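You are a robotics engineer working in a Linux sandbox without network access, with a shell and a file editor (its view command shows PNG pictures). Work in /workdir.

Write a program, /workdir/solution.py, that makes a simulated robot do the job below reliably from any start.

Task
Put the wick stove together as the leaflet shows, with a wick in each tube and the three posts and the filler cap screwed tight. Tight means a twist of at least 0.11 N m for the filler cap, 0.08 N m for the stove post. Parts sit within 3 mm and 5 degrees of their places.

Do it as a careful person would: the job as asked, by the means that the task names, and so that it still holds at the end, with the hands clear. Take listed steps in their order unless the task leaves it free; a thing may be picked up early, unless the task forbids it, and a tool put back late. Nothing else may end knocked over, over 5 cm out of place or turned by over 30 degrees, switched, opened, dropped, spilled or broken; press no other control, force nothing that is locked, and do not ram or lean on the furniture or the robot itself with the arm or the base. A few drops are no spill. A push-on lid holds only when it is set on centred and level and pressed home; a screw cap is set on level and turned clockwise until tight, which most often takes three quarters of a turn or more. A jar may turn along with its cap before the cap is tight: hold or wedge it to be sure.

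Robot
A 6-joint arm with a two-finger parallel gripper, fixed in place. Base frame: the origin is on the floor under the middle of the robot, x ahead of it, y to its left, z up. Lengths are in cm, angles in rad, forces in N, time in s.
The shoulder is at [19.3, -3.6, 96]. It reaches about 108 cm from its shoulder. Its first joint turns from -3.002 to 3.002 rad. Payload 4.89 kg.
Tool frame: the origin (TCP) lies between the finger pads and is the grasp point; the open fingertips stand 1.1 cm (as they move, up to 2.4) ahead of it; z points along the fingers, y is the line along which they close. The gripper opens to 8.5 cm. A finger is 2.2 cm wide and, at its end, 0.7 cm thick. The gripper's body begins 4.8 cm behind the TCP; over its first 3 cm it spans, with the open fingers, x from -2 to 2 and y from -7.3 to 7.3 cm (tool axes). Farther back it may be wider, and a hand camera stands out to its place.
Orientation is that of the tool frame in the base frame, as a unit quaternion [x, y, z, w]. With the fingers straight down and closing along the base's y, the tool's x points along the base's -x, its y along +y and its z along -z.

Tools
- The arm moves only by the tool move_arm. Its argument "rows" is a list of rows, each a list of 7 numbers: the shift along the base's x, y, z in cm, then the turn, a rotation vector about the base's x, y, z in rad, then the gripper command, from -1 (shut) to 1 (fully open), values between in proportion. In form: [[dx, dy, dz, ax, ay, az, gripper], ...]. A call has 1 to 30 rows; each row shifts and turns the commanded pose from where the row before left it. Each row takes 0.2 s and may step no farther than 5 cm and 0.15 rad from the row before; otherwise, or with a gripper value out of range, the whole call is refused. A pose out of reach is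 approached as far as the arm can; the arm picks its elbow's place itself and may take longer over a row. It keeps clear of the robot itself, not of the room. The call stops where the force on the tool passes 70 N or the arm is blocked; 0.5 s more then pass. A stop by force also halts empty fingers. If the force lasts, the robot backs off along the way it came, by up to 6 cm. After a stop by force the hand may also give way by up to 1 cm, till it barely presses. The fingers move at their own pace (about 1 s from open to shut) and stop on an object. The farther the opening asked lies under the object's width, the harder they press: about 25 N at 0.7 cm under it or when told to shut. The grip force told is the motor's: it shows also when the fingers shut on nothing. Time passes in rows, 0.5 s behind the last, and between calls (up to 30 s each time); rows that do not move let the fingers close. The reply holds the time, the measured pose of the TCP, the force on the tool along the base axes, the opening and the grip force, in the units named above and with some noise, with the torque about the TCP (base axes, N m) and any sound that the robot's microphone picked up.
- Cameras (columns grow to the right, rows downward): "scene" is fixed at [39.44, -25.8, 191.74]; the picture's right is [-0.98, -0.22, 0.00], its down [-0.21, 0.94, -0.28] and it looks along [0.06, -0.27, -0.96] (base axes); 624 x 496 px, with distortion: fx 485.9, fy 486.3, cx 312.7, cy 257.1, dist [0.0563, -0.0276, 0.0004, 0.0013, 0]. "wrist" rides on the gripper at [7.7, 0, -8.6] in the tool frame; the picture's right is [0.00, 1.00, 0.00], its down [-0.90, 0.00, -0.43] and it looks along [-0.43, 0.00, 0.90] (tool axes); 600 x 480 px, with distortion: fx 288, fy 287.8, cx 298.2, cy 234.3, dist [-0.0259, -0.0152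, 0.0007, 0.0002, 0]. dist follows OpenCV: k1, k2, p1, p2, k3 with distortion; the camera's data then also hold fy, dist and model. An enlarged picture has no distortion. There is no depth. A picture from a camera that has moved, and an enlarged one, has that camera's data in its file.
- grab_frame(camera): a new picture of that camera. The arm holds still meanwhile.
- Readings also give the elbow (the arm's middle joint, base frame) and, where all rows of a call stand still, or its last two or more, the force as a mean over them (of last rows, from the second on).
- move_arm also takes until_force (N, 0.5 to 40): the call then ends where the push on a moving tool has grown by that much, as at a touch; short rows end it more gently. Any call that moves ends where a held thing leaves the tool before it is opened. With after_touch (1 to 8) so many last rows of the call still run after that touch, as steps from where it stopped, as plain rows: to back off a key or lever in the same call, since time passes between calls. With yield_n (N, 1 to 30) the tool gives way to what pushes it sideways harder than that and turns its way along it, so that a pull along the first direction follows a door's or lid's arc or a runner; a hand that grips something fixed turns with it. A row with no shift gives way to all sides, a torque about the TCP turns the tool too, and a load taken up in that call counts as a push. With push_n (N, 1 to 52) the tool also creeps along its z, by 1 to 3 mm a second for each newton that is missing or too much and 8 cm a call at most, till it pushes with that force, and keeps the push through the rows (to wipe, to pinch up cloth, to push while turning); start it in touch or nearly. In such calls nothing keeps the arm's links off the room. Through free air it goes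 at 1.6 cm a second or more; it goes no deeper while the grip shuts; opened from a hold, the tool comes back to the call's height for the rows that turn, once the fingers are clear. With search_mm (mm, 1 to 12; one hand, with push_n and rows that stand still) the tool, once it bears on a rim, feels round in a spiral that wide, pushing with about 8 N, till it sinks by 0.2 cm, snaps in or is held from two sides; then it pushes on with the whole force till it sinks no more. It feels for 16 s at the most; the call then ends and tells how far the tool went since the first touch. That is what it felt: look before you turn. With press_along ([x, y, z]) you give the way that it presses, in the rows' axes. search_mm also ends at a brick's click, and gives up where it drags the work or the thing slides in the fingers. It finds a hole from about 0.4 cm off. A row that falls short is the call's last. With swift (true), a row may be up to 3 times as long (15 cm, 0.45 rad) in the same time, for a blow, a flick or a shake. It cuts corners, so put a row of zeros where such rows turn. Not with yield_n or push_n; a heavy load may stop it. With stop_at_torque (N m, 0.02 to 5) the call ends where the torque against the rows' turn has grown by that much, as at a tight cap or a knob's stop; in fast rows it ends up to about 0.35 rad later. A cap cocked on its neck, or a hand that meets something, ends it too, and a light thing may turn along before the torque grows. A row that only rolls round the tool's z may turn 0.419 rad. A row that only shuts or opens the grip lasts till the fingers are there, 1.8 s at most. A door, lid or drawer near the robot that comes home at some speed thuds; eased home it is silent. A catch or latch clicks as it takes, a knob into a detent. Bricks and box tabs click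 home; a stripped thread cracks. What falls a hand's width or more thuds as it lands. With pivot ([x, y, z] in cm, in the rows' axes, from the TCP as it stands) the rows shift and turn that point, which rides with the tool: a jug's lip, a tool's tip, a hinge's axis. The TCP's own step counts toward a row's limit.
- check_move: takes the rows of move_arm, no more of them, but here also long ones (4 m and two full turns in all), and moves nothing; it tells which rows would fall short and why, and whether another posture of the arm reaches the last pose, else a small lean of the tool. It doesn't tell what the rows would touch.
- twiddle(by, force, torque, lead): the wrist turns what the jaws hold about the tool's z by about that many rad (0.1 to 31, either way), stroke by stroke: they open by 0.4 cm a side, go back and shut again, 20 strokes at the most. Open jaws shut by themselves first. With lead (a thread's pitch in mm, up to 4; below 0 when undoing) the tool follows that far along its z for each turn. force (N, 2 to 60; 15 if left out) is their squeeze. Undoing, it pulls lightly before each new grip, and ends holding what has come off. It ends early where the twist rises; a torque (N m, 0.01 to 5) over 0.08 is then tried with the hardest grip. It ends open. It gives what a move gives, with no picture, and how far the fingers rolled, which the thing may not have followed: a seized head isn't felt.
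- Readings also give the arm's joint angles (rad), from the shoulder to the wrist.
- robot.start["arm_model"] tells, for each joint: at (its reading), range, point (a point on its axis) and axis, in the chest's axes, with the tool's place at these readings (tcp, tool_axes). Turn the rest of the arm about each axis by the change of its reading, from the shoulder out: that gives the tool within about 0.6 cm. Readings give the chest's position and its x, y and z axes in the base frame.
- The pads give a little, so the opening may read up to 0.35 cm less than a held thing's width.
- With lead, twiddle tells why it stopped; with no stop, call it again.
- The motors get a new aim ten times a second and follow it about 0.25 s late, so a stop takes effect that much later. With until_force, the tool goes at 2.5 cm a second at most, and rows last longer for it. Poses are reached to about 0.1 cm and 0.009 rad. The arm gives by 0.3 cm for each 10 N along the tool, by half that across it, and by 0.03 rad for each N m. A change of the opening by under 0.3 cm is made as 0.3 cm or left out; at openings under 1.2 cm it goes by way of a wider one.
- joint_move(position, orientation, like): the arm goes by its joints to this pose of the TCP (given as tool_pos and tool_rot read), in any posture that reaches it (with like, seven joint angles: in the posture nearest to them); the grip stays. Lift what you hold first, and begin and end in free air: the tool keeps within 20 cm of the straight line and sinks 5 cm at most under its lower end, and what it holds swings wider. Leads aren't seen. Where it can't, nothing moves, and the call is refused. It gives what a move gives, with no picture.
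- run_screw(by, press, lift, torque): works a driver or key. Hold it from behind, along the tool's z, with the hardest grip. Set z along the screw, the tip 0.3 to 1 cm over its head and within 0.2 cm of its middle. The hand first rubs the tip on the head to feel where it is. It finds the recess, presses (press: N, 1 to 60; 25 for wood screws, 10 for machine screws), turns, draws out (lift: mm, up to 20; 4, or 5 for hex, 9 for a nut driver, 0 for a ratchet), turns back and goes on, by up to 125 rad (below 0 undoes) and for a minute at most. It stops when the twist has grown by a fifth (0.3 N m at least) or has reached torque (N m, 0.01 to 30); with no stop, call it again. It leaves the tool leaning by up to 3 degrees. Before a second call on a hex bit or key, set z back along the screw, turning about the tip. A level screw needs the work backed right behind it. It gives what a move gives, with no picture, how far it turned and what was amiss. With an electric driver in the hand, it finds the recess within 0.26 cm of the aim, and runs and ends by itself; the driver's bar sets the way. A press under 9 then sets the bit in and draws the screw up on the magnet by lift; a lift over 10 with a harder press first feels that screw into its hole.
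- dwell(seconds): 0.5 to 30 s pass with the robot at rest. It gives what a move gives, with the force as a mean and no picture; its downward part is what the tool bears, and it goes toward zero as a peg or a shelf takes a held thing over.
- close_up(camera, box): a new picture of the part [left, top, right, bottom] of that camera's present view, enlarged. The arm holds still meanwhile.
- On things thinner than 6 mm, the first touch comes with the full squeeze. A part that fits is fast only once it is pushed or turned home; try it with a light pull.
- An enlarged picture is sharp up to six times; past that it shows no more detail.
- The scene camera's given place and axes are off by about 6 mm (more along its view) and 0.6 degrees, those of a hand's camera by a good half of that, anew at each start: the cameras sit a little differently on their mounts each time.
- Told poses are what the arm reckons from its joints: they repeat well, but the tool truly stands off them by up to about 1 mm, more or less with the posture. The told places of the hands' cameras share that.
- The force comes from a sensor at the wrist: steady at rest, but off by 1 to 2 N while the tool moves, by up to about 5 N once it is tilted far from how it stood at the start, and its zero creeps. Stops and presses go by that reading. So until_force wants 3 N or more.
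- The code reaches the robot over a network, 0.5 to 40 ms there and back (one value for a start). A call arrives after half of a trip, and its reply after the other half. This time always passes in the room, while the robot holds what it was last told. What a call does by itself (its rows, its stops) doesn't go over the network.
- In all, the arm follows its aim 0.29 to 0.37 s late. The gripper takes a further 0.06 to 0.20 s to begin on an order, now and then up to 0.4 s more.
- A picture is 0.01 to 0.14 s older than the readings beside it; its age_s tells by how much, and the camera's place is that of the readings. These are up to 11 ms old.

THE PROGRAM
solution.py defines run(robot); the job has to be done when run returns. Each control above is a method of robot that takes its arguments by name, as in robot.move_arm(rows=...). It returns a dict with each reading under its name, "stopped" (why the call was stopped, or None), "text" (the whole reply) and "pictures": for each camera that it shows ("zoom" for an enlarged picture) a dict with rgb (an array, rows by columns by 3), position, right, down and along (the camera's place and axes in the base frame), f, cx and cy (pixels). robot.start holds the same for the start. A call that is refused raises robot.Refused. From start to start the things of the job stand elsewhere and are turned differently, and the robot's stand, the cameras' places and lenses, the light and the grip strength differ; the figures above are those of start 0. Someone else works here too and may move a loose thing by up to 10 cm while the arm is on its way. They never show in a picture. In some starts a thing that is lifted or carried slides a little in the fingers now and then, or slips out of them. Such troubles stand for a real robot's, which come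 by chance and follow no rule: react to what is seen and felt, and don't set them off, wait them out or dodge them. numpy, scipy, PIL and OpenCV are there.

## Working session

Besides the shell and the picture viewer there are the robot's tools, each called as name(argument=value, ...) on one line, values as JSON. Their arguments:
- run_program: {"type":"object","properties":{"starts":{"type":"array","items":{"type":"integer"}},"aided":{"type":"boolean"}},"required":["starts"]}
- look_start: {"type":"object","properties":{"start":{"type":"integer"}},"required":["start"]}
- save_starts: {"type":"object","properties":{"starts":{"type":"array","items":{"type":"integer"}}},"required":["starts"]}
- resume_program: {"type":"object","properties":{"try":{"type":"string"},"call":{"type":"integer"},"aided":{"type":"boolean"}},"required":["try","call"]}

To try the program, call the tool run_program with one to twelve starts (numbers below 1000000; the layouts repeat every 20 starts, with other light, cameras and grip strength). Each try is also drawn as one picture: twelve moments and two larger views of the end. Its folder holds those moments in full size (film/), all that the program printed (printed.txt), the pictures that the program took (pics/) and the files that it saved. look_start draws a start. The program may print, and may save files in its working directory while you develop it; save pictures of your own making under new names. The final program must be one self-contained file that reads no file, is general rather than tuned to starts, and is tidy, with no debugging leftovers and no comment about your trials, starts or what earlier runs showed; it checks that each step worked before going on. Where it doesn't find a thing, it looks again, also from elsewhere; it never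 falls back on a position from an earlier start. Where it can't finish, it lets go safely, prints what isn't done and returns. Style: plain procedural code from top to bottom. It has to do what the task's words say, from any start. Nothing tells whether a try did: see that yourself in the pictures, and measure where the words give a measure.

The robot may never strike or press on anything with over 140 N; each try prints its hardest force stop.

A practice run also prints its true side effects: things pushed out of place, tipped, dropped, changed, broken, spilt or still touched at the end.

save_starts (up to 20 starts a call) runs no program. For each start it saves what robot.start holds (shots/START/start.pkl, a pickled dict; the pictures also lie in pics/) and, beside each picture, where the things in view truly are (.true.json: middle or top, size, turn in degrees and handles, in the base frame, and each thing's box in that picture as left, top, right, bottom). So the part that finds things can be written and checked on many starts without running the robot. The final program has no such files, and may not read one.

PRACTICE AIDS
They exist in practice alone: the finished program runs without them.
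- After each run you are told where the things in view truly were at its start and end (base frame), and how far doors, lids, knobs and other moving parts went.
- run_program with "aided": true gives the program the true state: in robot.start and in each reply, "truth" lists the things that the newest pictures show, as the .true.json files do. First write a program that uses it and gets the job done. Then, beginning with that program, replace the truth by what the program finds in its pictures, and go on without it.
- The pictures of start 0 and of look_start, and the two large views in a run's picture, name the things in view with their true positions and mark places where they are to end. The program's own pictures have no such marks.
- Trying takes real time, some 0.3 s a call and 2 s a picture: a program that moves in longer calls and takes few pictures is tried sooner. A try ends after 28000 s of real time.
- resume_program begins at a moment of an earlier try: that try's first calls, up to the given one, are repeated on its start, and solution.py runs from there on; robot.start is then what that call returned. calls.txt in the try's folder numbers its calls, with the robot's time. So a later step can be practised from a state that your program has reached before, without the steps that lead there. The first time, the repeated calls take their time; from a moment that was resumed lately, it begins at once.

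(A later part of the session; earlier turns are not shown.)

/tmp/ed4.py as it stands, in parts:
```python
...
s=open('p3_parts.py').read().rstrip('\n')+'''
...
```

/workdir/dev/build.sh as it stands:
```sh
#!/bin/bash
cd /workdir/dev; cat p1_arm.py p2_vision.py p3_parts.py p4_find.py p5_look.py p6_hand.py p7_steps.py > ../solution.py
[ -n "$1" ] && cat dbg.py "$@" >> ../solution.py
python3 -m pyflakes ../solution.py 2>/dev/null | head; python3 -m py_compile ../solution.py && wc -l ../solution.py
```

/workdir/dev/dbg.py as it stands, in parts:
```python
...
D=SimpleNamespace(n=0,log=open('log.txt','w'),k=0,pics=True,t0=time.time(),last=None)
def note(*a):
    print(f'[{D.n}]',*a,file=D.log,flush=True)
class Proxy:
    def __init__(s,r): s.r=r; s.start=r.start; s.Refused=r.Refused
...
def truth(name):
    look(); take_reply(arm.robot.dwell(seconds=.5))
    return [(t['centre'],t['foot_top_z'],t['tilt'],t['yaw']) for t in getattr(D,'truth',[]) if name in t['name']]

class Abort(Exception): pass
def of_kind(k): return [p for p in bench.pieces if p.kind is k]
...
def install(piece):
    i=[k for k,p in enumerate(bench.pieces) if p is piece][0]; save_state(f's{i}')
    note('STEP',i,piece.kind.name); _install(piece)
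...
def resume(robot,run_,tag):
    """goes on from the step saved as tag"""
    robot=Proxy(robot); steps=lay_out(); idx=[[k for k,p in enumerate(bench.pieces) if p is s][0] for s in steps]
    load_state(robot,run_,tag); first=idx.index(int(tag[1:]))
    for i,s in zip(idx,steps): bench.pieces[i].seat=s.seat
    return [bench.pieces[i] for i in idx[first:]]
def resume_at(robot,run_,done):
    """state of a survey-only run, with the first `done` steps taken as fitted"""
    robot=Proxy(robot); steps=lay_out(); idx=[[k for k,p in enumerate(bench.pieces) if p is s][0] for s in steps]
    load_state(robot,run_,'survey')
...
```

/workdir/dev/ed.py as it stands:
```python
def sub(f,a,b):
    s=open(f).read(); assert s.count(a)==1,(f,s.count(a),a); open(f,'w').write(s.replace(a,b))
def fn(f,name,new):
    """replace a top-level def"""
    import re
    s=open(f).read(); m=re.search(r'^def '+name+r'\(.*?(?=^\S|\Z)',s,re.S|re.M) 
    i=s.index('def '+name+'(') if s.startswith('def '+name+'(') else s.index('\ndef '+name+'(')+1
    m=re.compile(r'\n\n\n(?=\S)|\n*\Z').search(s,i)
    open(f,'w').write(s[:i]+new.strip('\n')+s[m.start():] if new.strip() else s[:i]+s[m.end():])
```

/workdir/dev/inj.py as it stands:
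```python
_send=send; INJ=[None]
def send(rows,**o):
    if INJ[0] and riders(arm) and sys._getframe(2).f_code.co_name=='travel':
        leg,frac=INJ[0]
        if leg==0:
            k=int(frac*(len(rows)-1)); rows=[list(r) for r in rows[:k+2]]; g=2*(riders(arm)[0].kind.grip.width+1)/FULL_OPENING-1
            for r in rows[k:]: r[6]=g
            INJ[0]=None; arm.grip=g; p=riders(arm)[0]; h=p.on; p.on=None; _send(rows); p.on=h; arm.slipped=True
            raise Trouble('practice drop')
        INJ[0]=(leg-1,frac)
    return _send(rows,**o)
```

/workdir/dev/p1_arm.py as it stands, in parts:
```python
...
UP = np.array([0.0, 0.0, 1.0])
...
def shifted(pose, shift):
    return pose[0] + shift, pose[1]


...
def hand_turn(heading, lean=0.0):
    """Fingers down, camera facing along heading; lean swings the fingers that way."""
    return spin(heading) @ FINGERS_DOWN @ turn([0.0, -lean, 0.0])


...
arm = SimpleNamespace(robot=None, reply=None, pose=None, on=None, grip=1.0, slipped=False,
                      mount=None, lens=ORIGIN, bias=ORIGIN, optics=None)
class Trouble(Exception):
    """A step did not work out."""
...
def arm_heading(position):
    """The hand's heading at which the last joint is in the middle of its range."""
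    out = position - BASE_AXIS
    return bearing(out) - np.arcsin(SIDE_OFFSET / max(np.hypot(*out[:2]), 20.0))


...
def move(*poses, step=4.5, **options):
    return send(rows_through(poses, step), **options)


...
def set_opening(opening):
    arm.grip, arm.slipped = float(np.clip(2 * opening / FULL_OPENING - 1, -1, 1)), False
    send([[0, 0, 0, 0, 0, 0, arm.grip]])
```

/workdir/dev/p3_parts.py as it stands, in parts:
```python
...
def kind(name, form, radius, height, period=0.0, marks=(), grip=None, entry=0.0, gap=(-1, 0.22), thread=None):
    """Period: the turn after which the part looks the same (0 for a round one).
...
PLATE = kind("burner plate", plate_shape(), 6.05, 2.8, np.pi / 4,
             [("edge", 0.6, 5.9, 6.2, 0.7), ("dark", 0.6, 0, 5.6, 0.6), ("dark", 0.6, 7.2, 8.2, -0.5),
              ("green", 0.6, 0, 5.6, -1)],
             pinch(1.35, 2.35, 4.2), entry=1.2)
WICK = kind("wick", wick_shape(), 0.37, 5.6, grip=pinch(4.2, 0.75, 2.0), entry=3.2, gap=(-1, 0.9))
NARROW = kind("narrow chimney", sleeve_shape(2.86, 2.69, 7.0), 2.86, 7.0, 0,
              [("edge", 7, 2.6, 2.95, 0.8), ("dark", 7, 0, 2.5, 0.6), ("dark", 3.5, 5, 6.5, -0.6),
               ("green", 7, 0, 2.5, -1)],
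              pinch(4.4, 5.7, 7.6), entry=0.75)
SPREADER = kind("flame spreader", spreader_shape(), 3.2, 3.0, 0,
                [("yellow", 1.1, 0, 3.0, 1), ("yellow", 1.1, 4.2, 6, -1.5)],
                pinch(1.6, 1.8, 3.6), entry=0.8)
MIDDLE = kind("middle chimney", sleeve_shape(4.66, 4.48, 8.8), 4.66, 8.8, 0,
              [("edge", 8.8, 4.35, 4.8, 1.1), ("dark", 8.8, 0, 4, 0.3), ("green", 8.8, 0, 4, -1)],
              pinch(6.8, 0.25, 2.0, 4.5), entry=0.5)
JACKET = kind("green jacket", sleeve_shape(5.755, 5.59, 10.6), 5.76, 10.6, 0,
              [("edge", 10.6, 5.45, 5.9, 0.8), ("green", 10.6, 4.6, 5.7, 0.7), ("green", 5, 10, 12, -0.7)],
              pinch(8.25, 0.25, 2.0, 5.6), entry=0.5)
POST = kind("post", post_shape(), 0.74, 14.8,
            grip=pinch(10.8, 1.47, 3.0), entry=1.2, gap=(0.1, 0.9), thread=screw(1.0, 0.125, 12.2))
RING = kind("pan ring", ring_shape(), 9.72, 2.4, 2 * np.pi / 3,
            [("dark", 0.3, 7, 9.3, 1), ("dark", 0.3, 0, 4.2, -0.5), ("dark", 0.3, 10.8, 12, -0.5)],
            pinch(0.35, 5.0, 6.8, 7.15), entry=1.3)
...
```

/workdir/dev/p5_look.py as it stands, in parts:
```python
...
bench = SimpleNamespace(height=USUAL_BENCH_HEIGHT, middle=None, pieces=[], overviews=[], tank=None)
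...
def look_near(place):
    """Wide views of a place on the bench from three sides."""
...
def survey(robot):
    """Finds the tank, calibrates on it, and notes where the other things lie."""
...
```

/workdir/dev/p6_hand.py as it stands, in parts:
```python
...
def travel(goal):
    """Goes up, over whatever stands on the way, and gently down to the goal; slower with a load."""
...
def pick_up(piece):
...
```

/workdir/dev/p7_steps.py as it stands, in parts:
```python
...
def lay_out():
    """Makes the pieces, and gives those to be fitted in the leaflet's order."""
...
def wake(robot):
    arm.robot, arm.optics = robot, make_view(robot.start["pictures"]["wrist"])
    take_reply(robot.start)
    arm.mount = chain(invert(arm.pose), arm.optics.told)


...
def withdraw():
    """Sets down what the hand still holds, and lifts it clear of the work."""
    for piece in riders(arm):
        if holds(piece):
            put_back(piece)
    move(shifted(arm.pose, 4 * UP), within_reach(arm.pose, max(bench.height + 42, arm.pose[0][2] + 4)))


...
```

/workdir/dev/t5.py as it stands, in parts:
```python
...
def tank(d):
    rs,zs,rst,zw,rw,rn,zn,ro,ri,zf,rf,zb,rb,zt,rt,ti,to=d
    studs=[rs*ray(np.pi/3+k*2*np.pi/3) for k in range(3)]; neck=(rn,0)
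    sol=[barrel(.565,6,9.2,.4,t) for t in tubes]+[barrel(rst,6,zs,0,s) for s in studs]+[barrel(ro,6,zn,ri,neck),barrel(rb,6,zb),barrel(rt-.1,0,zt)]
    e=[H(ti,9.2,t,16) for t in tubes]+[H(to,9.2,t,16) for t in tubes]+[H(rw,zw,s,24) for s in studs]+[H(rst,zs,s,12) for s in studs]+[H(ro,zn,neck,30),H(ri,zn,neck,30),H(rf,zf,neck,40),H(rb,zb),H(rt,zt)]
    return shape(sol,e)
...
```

```bash
cd /workdir; grep -E "IDENTIFY|PLAN_GRASP|TROUBLE|stopped in" runs/071_start83/log.txt | cut -c1-150 | head -60; grep -E "fit_(standing|lying) wick " runs/071_start83/log.txt | awk '{c=$1; n[c]++; l[c]=$0} END{for(c in n) if(n[c]==1) print l[c]}' | sort -t[ -k2 -n | cut -c1-150
```

```text
[94] PLAN_GRASP wick [ 54.401 -39.777  80.038] lean 0.00 roll -0.63
[108] TROUBLE practice drop
[115] IDENTIFY wick False
[121] IDENTIFY wick (array([ 32.668, -83.251,  73.279]), np.float64(1.6))
[123] PLAN_GRASP wick [ 35.849 -80.106  75.624] lean 0.62 roll -0.99
[127] IDENTIFY wick False
[134] IDENTIFY wick (array([ 58.769, -56.515,  73.273]), np.float64(1.6))
[134] PLAN_GRASP wick [ 61.974 -53.394  75.619] lean 0.62 roll -1.43
[138] IDENTIFY wick False
[145] IDENTIFY wick False
[151] IDENTIFY wick (array([ 49.609, -45.484,  72.912]), np.float64(0.0))
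[151] PLAN_GRASP wick [ 49.609 -45.484  79.538] lean 0.00 roll -0.55
[155] IDENTIFY wick False
[162] IDENTIFY wick False
[168] IDENTIFY wick (array([ 49.581, -45.495,  72.912]), np.float64(0.0))
[168] PLAN_GRASP wick [ 49.581 -45.495  79.538] lean 0.00 roll -0.55
[172] IDENTIFY wick False
[179] IDENTIFY wick (array([ 59.717, -55.627,  73.28 ]), np.float64(1.6))
[179] PLAN_GRASP wick [ 62.878 -52.463  75.624] lean 0.62 roll -1.44
[183] IDENTIFY wick False
[190] IDENTIFY wick False
[196] IDENTIFY wick (array([ 38.733, -77.159,  73.272]), np.float64(1.6))
[196] PLAN_GRASP wick [ 39.55  -76.383  75.62 ] lean 0.62 roll 2.08
[200] IDENTIFY wick False
[200] TROUBLE the fingers cannot get round the wick
[205] PLAN_GRASP wick [ 51.782 -37.23   80.038] lean 0.00 roll -0.88
[215] TROUBLE practice drop
[222] IDENTIFY wick (array([ 49.687, -45.417,  72.912]), np.float64(0.0))
[224] PLAN_GRASP wick [ 49.687 -45.417  79.538] lean 0.00 roll -0.55
[228] IDENTIFY wick False
[235] IDENTIFY wick (array([ 49.741, -45.401,  72.912]), np.float64(0.0))
[235] PLAN_GRASP wick [ 49.741 -45.401  79.538] lean 0.00 roll -0.55
[239] IDENTIFY wick False
[246] IDENTIFY wick (array([ 49.729, -45.395,  72.912]), np.float64(0.0))
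[246] PLAN_GRASP wick [ 49.729 -45.395  79.538] lean 0.00 roll -0.55
[250] IDENTIFY wick False
[257] IDENTIFY wick False
[263] IDENTIFY wick (array([ 33.369, -82.568,  73.281]), np.float64(1.6))
[263] PLAN_GRASP wick [ 36.534 -79.407  75.624] lean 0.62 roll -1.00
[267] IDENTIFY wick False
[274] IDENTIFY wick False
[280] IDENTIFY wick (array([ 37.282, -78.561,  73.269]), np.float64(1.6))
[280] PLAN_GRASP wick [ 40.502 -75.456  75.616] lean 0.62 roll -1.07
[284] IDENTIFY wick False
[291] IDENTIFY wick False
[297] IDENTIFY wick (array([ 25.154, -82.96 ,  72.912]), np.float64(0.0))
[297] PLAN_GRASP wick [ 25.154 -82.96   79.538] lean 0.00 roll -0.07
[308] PLAN_GRASP wick [ 24.643 -83.608  79.636] lean 0.10 roll 0.20
[313] IDENTIFY wick False
[315] PLAN_GRASP wick [ 57.006 -37.149  80.038] lean 0.00 roll 0.89
[328] TROUBLE practice drop
[335] IDENTIFY wick (array([ 54.447, -43.546,  73.272]), np.float64(1.6))
[337] PLAN_GRASP wick [ 54.711 -44.642  75.613] lean 0.62 roll -0.39
[98]   fit#1 fit_standing wick block q=0.85 n=676 [ 56.829 -34.528  72.912] d [ 0.009 -0.007  0.   ] [0.    0.    0.005] tilt 0.000
[126]   fit#272 fit_lying wick q=0.29 n=92 [ 33.451 -82.432  73.28 ] d [-0.117 -0.081  0.001] [ 0.001 -0.001 -0.006] tilt 1.569
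[137]   fit#345 fit_lying wick q=0.22 n=92 [ 59.629 -56.207  73.298] d [-0.04   0.008  0.025] [-0.003  0.003 -0.018] tilt 1.574
[154]   fit#598 fit_standing wick q=0.35 n=82 [ 49.923 -45.106  72.912] d [ 0.014 -0.071  0.   ] [0. 0. 0.] tilt 0.000
[171]   fit#851 fit_standing wick q=0.41 n=82 [ 49.891 -45.124  72.912] d [ 0.01  -0.079  0.   ] [0. 0. 0.] tilt 0.000
[182]   fit#924 fit_lying wick q=0.35 n=91 [ 59.533 -56.499  73.271] d [-0.034 -0.123 -0.008] [ 0.001 -0.001  0.001] tilt 1.569
[199]   fit#1177 fit_lying wick q=0.28 n=96 [ 37.865 -77.93   73.271] d [ 0.032 -0.021 -0.001] [ 0.    -0.     0.023] tilt 1.569
[208]   fit#1179 fit_standing wick block q=0.89 n=630 [ 56.817 -34.539  72.912] d [-0.012 -0.011  0.   ] [0.    0.    0.001] tilt 0.000
[227]   fit#1272 fit_standing wick q=0.41 n=82 [ 49.826 -45.5    72.912] d [-0.011  0.067  0.   ] [0. 0. 0.] tilt 0.000
[238]   fit#1349 fit_standing wick q=0.45 n=82 [ 49.888 -45.422  72.912] d [-0.003 -0.022  0.   ] [0. 0. 0.] tilt 0.000
[249]   fit#1426 fit_standing wick q=0.45 n=82 [ 49.874 -45.43   72.912] d [-0.005 -0.035  0.   ] [0. 0. 0.] tilt 0.000
[266]   fit#1683 fit_lying wick q=0.32 n=92 [ 34.135 -81.752  73.301] d [-0.135 -0.084  0.021] [-0.003  0.003 -0.001] tilt 1.575
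[283]   fit#1938 fit_lying wick q=0.29 n=92 [ 38.2   -77.67   73.278] d [ 0.017 -0.009  0.009] [-0.001  0.001  0.005] tilt 1.571
[300]   fit#2193 fit_standing wick q=0.83 n=35 [ 24.687 -83.774  72.912] d [-0.017 -0.064  0.   ] [0. 0. 0.] tilt 0.000
[312]   fit#2194 fit_standing wick q=0.19 n=57 [ 25.465 -84.69   72.912] d [ 0.027 -0.017  0.   ] [0. 0. 0.] tilt 0.000
[319]   fit#2195 fit_standing wick block q=0.87 n=571 [ 56.832 -34.532  72.912] d [0.015 0.007 0.   ] [ 0.     0.    -0.001] tilt 0.000
[340]   fit#2284 fit_lying wick q=0.92 n=71 [ 54.576 -43.468  73.327] d [-0.021  0.078  0.055] [-0.002 -0.    -0.   ] tilt 1.570
```

```bash
cd /workdir/dev; python3 - <<'E'
from ed import sub
sub('dbg.py','''    for i,s in zip(idx,steps): bench.pieces[i].seat=s.seat
    return [bench.pieces[i] for i in idx[first:]]''','''    for i,s in zip(idx,steps): bench.pieces[i].seat=s.seat
    P0=pickle.load(open(f'/workdir/runs/{run_}/state_s1.pkl','rb'))['P']
    for i in idx[:first]:
        if P0[i]['pose'] is not None: bench.pieces[i].home=(None if P0[i]['on'] is None else bench.pieces[P0[i]['on']],P0[i]['pose'])
    return [bench.pieces[i] for i in idx[first:]]''')
E
cat > e74.py <<'E'
_search=search
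def search(p):
    D.s+=1
    if D.s>5: raise Abort('gave up')
    return _search(p)
def run(robot):
    p=np.array(robot.start['tool_pos']); run_,tag=[(r,t) for r,t in CASES if np.linalg.norm(np.array(pickle.load(open(f'/workdir/runs/{r}/state_{t}.pkl','rb'))['arm']['reply']['tool_pos'])-p)<.3][0]
    left=resume(robot,run_,tag); K=left[0].kind; rng=np.random.default_rng(1)
    todo=[p for p in left if p.kind is K]
    for k,p in enumerate(todo):
        D.s=0; n=D.n; lean=(.4,.4,0)[k%3] if K is WICK else 0
        try:
            pick_up(p); at=of_kind(PLATE)[0].home[1][0]; at=at+(bench.tank.pose[0]-at)*.12+np.r_[rng.uniform(-2,2,2),0]
            if K is POST: at=of_kind(MIDDLE)[0].home[1][0]
            R=hand_turn(arm_heading(at)+rng.uniform(-2,2),lean); foot=R@p.pose[0]
            travel((at+(1.5 if lean else .5)*UP-foot,R)); h=p.on; p.on=None; set_opening(3); move(shifted(arm.pose,6*UP)); p.on=h; arm.slipped=True
            install(p); print(lean,'OK',n,D.n,'searches',D.s)
        except (Trouble,Abort) as t:
            print(lean,'FAILED',n,D.n,t); p.on,p.pose=None,None; arm.grip=1.
            if K is WICK: print([t for t in truth('wick') if t[2]>3 or abs(t[1][0]-73)<.1 and t[1][1]>78])
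CASES=[('068_start80','s10'),('068_start83','s10'),('068_start86','s10'),('068_start80','s18'),('068_start83','s18'),('068_start86','s18')]
E
./build.sh inj.py e74.py
```

```text
1681 ../solution.py
```

resume_program(try="068_start83", call=94, aided=true)

```text
start 83: the program ran to its end; ended at 1383 s after 541 calls; force stops 0; side effects: none; picture: runs/072_start83/film.png
truly, at the start (base frame, cm): stove tank middle [45.8, -55.2, 77.6], turned -141.0 degrees; burner plate middle [67.6, -47.2, 74.4], turned -125.0 degrees; stiff wick middle [59.1, -29.2, 76.3], turned -132.0 degrees; stiff wick middle [56.7, -31.9, 76.3], turned -132.0 degrees; stiff wick middle [54.3, -34.5, 76.3], turned -132.0 degrees; stiff wick middle [51.8, -37.2, 76.3], turned -132.0 degrees; stiff wick middle [61.9, -31.8, 76.3], turned -132.0 degrees; stiff wick middle [59.5, -34.4, 76.3], turned -132.0 degrees; stiff wick middle [57.1, -37.1, 76.3], turned -132.0 degrees; stiff wick middle [54.6, -39.8, 76.3], turned -132.0 degrees; narrow chimney middle [65.0, -24.0, 76.5], turned -43.0 degrees; middle chimney middle [57.7, -78.9, 77.4], turned -117.0 degrees; green jacket middle [19.4, -84.5, 78.3], turned 14.0 degrees; flame spreader middle [6.8, -77.1, 74.5], turned -63.0 degrees; pan ring middle [82.1, -33.4, 74.2], turned -125.0 degrees; filler cap middle [35.3, -71.5, 73.8], turned -18.0 degrees
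truly, at the end (base frame, cm): stove tank middle [45.8, -55.2, 77.6], turned -140.0 degrees; burner plate middle [45.7, -55.2, 82.4], turned 175.0 degrees; stiff wick middle [44.7, -51.7, 81.8], turned 135.0 degrees; stiff wick middle [49.3, -54.1, 81.8], turned 41.0 degrees; stiff wick middle [46.9, -58.8, 81.8], turned -31.0 degrees; stiff wick middle [42.3, -56.3, 81.8], turned 45.0 degrees; stiff wick middle [47.5, -52.0, 81.8], turned 140.0 degrees; stiff wick middle [49.0, -57.0, 81.8], turned -179.0 degrees; stiff wick middle [44.1, -58.5, 81.8], turned -152.0 degrees; stiff wick middle [42.5, -53.5, 81.8], turned 16.0 degrees; narrow chimney middle [65.0, -24.0, 76.5], turned -43.0 degrees; middle chimney middle [57.7, -78.9, 77.4], turned -117.0 degrees; green jacket middle [19.4, -84.5, 78.3], turned 14.0 degrees; flame spreader middle [6.8, -77.1, 74.5], turned -63.0 degrees; pan ring middle [82.1, -33.4, 74.2], turned -125.0 degrees; filler cap middle [40.7, -49.1, 80.1], turned 44.0 degrees
0.4 OK 94 161 searches 1
0.4 OK 161 245 searches 1
0 OK 245 292 searches 1
0.4 OK 292 358 searches 1
0.4 OK 358 437 searches 1
0 OK 437 505 searches 2
0.4 OK 505 571 searches 1
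0.4 OK 571 635 searches 1
```

```bash
cd /workdir; grep -E "IDENTIFY|PLAN_GRASP|TROUBLE|stopped in|STEP" runs/072_start83/log.txt | grep -v "the push" | cut -c1-120 | head -70; tail -3 solution.py | cut -c1-150
```

```text
[94] PLAN_GRASP wick [ 54.401 -39.777  80.038] lean 0.00 roll -0.63
[110] STEP 10 wick
[117] IDENTIFY wick (array([ 65.314, -45.445,  73.244]), np.float64(1.6))
[117] PLAN_GRASP wick [ 68.405 -42.212  75.579] lean 0.62 roll -1.56
[133]   move_arm {'until_force': 4} 20 z 77.51 F [-1.1, -1.5, -0.2] T [0.14, -0.06, -0.19] w 0.77 stopped in row 20: the
[135] PLAN_GRASP wick [ 35.088 -71.515  79.538] lean 0.00 roll 0.31
[155]   move_arm {'until_force': 4} 26 z 85.66 F [0.4, -0.3, -0.1] T [0.07, 0.05, 0.02] w 0.73 stopped in row 26: the fo
[161] PLAN_GRASP wick [ 51.793 -37.204  80.038] lean 0.00 roll -0.88
[178] STEP 11 wick
[185] IDENTIFY wick (array([ 63.025, -43.212,  73.276]), np.float64(1.6))
[185] PLAN_GRASP wick [ 63.608 -44.177  75.614] lean 0.62 roll -0.19
[190]   move_arm {'until_force': 6} 8 z 76.18 F [-0.2, 1.2, 1.6] T [-0.01, 0.12, -0.04] w 2.05 stopped in row 8: the for
[192] PLAN_GRASP wick [ 63.746 -44.103  75.664] lean 0.62 roll -0.19
[198]   move_arm {'until_force': 6} 9 z 76.26 F [-0.1, 0.9, 0.8] T [-0.04, 0.08, -0.04] w 2.05 stopped in row 9: the for
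[200] PLAN_GRASP wick [ 63.715 -44.07   75.692] lean 0.62 roll -0.20
[217]   move_arm {'until_force': 4} 20 z 77.48 F [-1.1, -2.0, -0.3] T [0.15, 0.04, -0.23] w 0.73 stopped in row 20: the 
[219] PLAN_GRASP wick [ 35.088 -71.515  79.538] lean 0.00 roll 0.31
[239]   move_arm {'until_force': 4} 26 z 85.68 F [0.2, 0.1, -0.1] T [0.04, 0.03, -0.01] w 0.73 stopped in row 26: the fo
[245] PLAN_GRASP wick [ 57.012 -37.158  80.038] lean 0.00 roll 0.89
[260] STEP 12 wick
[267] IDENTIFY wick (array([ 66.114, -48.78 ,  72.912]), np.float64(0.0))
[267] PLAN_GRASP wick [ 66.114 -48.78   79.538] lean 0.00 roll 0.07
[286]   move_arm {'until_force': 4} 26 z 85.69 F [0.3, 0.1, 0.0] T [0.03, 0.05, 0.01] w 0.77 stopped in row 26: the forc
[292] PLAN_GRASP wick [ 54.227 -34.554  80.038] lean 0.00 roll -0.94
[307] STEP 13 wick
[314] IDENTIFY wick (array([ 57.612, -42.801,  73.271]), np.float64(1.6))
[314] PLAN_GRASP wick [ 58.491 -43.507  75.612] lean 0.62 roll 0.21
[330]   move_arm {'until_force': 4} 20 z 77.46 F [-0.9, -1.7, -0.7] T [0.17, 0.03, -0.21] w 0.77 stopped in row 20: the 
[332] PLAN_GRASP wick [ 35.018 -71.593  79.538] lean 0.00 roll 0.31
[352]   move_arm {'until_force': 4} 26 z 85.73 F [0.3, -0.1, 0.7] T [0.05, 0.07, -0.01] w 0.73 stopped in row 26: the fo
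[358] PLAN_GRASP wick [ 59.427 -34.482  80.038] lean 0.00 roll 0.83
[374] STEP 14 wick
[381] IDENTIFY wick (array([ 64.173, -45.848,  73.278]), np.float64(1.6))
[381] PLAN_GRASP wick [ 64.173 -45.895  75.314] lean 0.95 roll -0.73
[392]   move_arm {'until_force': 4} 17 z 75.42 F [0.1, -3.4, 0.2] T [0.33, -0.04, 0.02] w 0.77 stopped in row 17: the fo
[394] PLAN_GRASP wick [ 64.262 -45.88   75.308] lean 0.95 roll -0.73
[409]   move_arm {'until_force': 4} 20 z 78.75 F [-0.1, 1.0, 1.0] T [-0.02, 0.07, -0.03] w 0.77 stopped in row 20: the f
[411] PLAN_GRASP wick [ 35.088 -71.515  79.538] lean 0.00 roll 0.31
[431]   move_arm {'until_force': 4} 26 z 85.68 F [0.5, 0.0, 0.4] T [0.02, 0.07, 0.01] w 0.73 stopped in row 26: the forc
[437] PLAN_GRASP wick [ 56.67  -31.907  80.038] lean 0.00 roll 1.36
[454] STEP 15 wick
[461] IDENTIFY wick (array([ 40.282, -74.822,  73.275]), np.float64(1.6))
[461] PLAN_GRASP wick [ 41.084 -74.03   75.615] lean 0.62 roll 2.07
[465] IDENTIFY wick False
[472] IDENTIFY wick False
[478] IDENTIFY wick (array([ 64.224, -49.761,  72.912]), np.float64(0.0))
[478] PLAN_GRASP wick [ 64.224 -49.761  79.538] lean 0.00 roll -0.16
[499]   move_arm {'until_force': 4} 26 z 85.67 F [0.8, -0.4, 0.3] T [0.06, 0.11, 0.02] w 0.73 stopped in row 26: the for
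[505] PLAN_GRASP wick [ 61.878 -31.792  80.038] lean 0.00 roll 0.25
[519] STEP 16 wick
[526] IDENTIFY wick (array([ 57.019, -50.497,  73.231]), np.float64(1.6))
[526] PLAN_GRASP wick [ 61.42  -49.699  75.576] lean 0.62 roll -2.05
[540]   move_arm {'until_force': 4} 20 z 77.48 F [-0.5, -1.9, 0.3] T [0.17, -0.02, -0.2] w 0.77 stopped in row 20: the f
[542] PLAN_GRASP wick [ 35.084 -71.616  79.538] lean 0.00 roll 0.31
[565]   move_arm {'until_force': 4} 26 z 85.65 F [0.0, -0.3, 0.4] T [0.08, -0.02, 0.01] w 0.73 stopped in row 26: the fo
[571] PLAN_GRASP wick [ 59.078 -29.235  80.038] lean 0.00 roll 0.51
[585] STEP 17 wick
[592] IDENTIFY wick (array([ 61.044, -54.461,  73.267]), np.float64(1.6))
[592] PLAN_GRASP wick [ 62.795 -50.345  75.612] lean 0.62 roll -1.07
[605]   move_arm {'until_force': 4} 20 z 77.58 F [-0.3, -1.8, 0.1] T [0.17, -0.02, -0.2] w 0.77 stopped in row 20: the f
[607] PLAN_GRASP wick [ 35.08  -71.648  79.538] lean 0.00 roll 0.31
[629]   move_arm {'until_force': 4} 26 z 85.72 F [0.2, -0.7, 0.3] T [0.15, 0.02, 0.02] w 0.73 stopped in row 26: the for
            print(lean,'FAILED',n,D.n,t); p.on,p.pose=None,None; arm.grip=1.
            if K is WICK: print([t for t in truth('wick') if t[2]>3 or abs(t[1][0]-73)<.1 and t[1][1]>78])
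CASES=[('068_start80','s10'),('068_start83','s10'),('068_start86','s10'),('068_start80','s18'),('068_start83','s18'),('068_start86','s18')]
```

resume_program(try="068_start86", call=439, aided=true)

```text
start 86: the program ran to its end; ended at 1284 s after 158 calls; force stops 0; side effects: none; picture: runs/073_start86/film.png
truly, at the start (base frame, cm): stove tank middle [48.5, -57.9, 77.6], turned -128.0 degrees; burner plate middle [64.8, -46.1, 74.4], turned -136.0 degrees; stiff wick middle [59.8, -27.4, 76.3], turned -140.0 degrees; stiff wick middle [57.1, -29.7, 76.3], turned -140.0 degrees; stiff wick middle [54.3, -32.1, 76.3], turned -140.0 degrees; stiff wick middle [51.6, -34.4, 76.3], turned -140.0 degrees; stiff wick middle [62.3, -30.3, 76.3], turned -140.0 degrees; stiff wick middle [59.5, -32.6, 76.3], turned -140.0 degrees; stiff wick middle [56.8, -35.0, 76.3], turned -140.0 degrees; stiff wick middle [54.0, -37.3, 76.3], turned -140.0 degrees; narrow chimney middle [64.4, -21.5, 76.5], turned -143.0 degrees; middle chimney middle [33.8, -71.3, 77.4], turned 18.0 degrees; green jacket middle [21.3, -86.6, 78.3], turned -109.0 degrees; flame spreader middle [56.7, -75.2, 74.5], turned -151.0 degrees; pan ring middle [81.6, -35.0, 74.2], turned -115.0 degrees; filler cap middle [16.9, -64.0, 73.8], turned 66.0 degrees
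truly, at the end (base frame, cm): stove tank middle [48.5, -58.0, 77.6], turned -130.0 degrees; burner plate middle [48.6, -58.1, 82.4], turned -84.0 degrees; stiff wick middle [45.0, -56.9, 81.8], turned 80.0 degrees; narrow chimney middle [48.6, -58.1, 84.9], turned -78.0 degrees; middle chimney middle [48.5, -58.0, 85.8], turned 97.0 degrees; green jacket middle [48.6, -58.1, 86.7], turned -149.0 degrees; flame spreader middle [48.6, -58.0, 89.1], turned 110.0 degrees; pan ring middle [81.6, -35.0, 74.2], turned -115.0 degrees; filler cap middle [42.4, -52.9, 80.1], turned -42.0 degrees; stove post middle [49.9, -49.9, 86.7], turned -160.0 degrees; stove post middle [54.8, -63.3, 86.7], turned 64.0 degrees; stove post middle [40.8, -60.8, 86.7], turned -154.0 degrees; wick block middle [56.9, -32.4, 74.3], turned -140.0 degrees; post block middle [24.0, -66.5, 74.4], turned -135.0 degrees
0 OK 439 491 searches 1
0 OK 491 545 searches 1
0 OK 545 597 searches 1
```

```bash
cd /workdir/dev; mkdir -p ../bak/073; cp p[1-7]_*.py ../bak/073/; cat > e75.py <<'E'
_search=search
def search(p):
    D.s+=1
    if D.s>4: raise Abort('gave up')
    return _search(p)
Trouble.__init__=lambda s,*a:(Exception.__init__(s,*a),note('TROUBLE',*a))[0]
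def run(robot):
    rng=np.random.default_rng(int(np.asarray(robot.start['pictures']['scene']['rgb']).sum())%100000)
    robot=Proxy(robot); left=lay_out(); wake(robot); D.s=0; survey(robot); bad=set(); out=[]
    need={NARROW.name:PLATE.name,SPREADER.name:NARROW.name,MIDDLE.name:PLATE.name,JACKET.name:PLATE.name,RING.name:POST.name}
    for k,p in enumerate(left):
        nm=p.kind.name
        if p.kind is WICK or need.get(nm) in bad: bad.add(nm); continue
        inj=(int(rng.random()<.2 and p.kind is not POST),round(rng.uniform(0,.95),2)); D.s=0; n=D.n
        INJ[0]=inj if p.kind is not POST or k==14 else None
        try: install(p); out.append(f'{nm.split()[-1][:4]}{inj}s{D.s}+{D.n-n}')
        except (Trouble,Abort) as t:
            bad.add(nm); INJ[0]=None; at=p.lost
            if p.on is arm: withdraw()
            p.on,p.pose=None,None; arm.grip=1.
            if at is not None: look_near(at)
            print(nm,inj,'FAILED',n,D.n,t,truth(nm))
    print(*out); note('END')
E
./build.sh inj.py e75.py
```

```text
1683 ../solution.py
```

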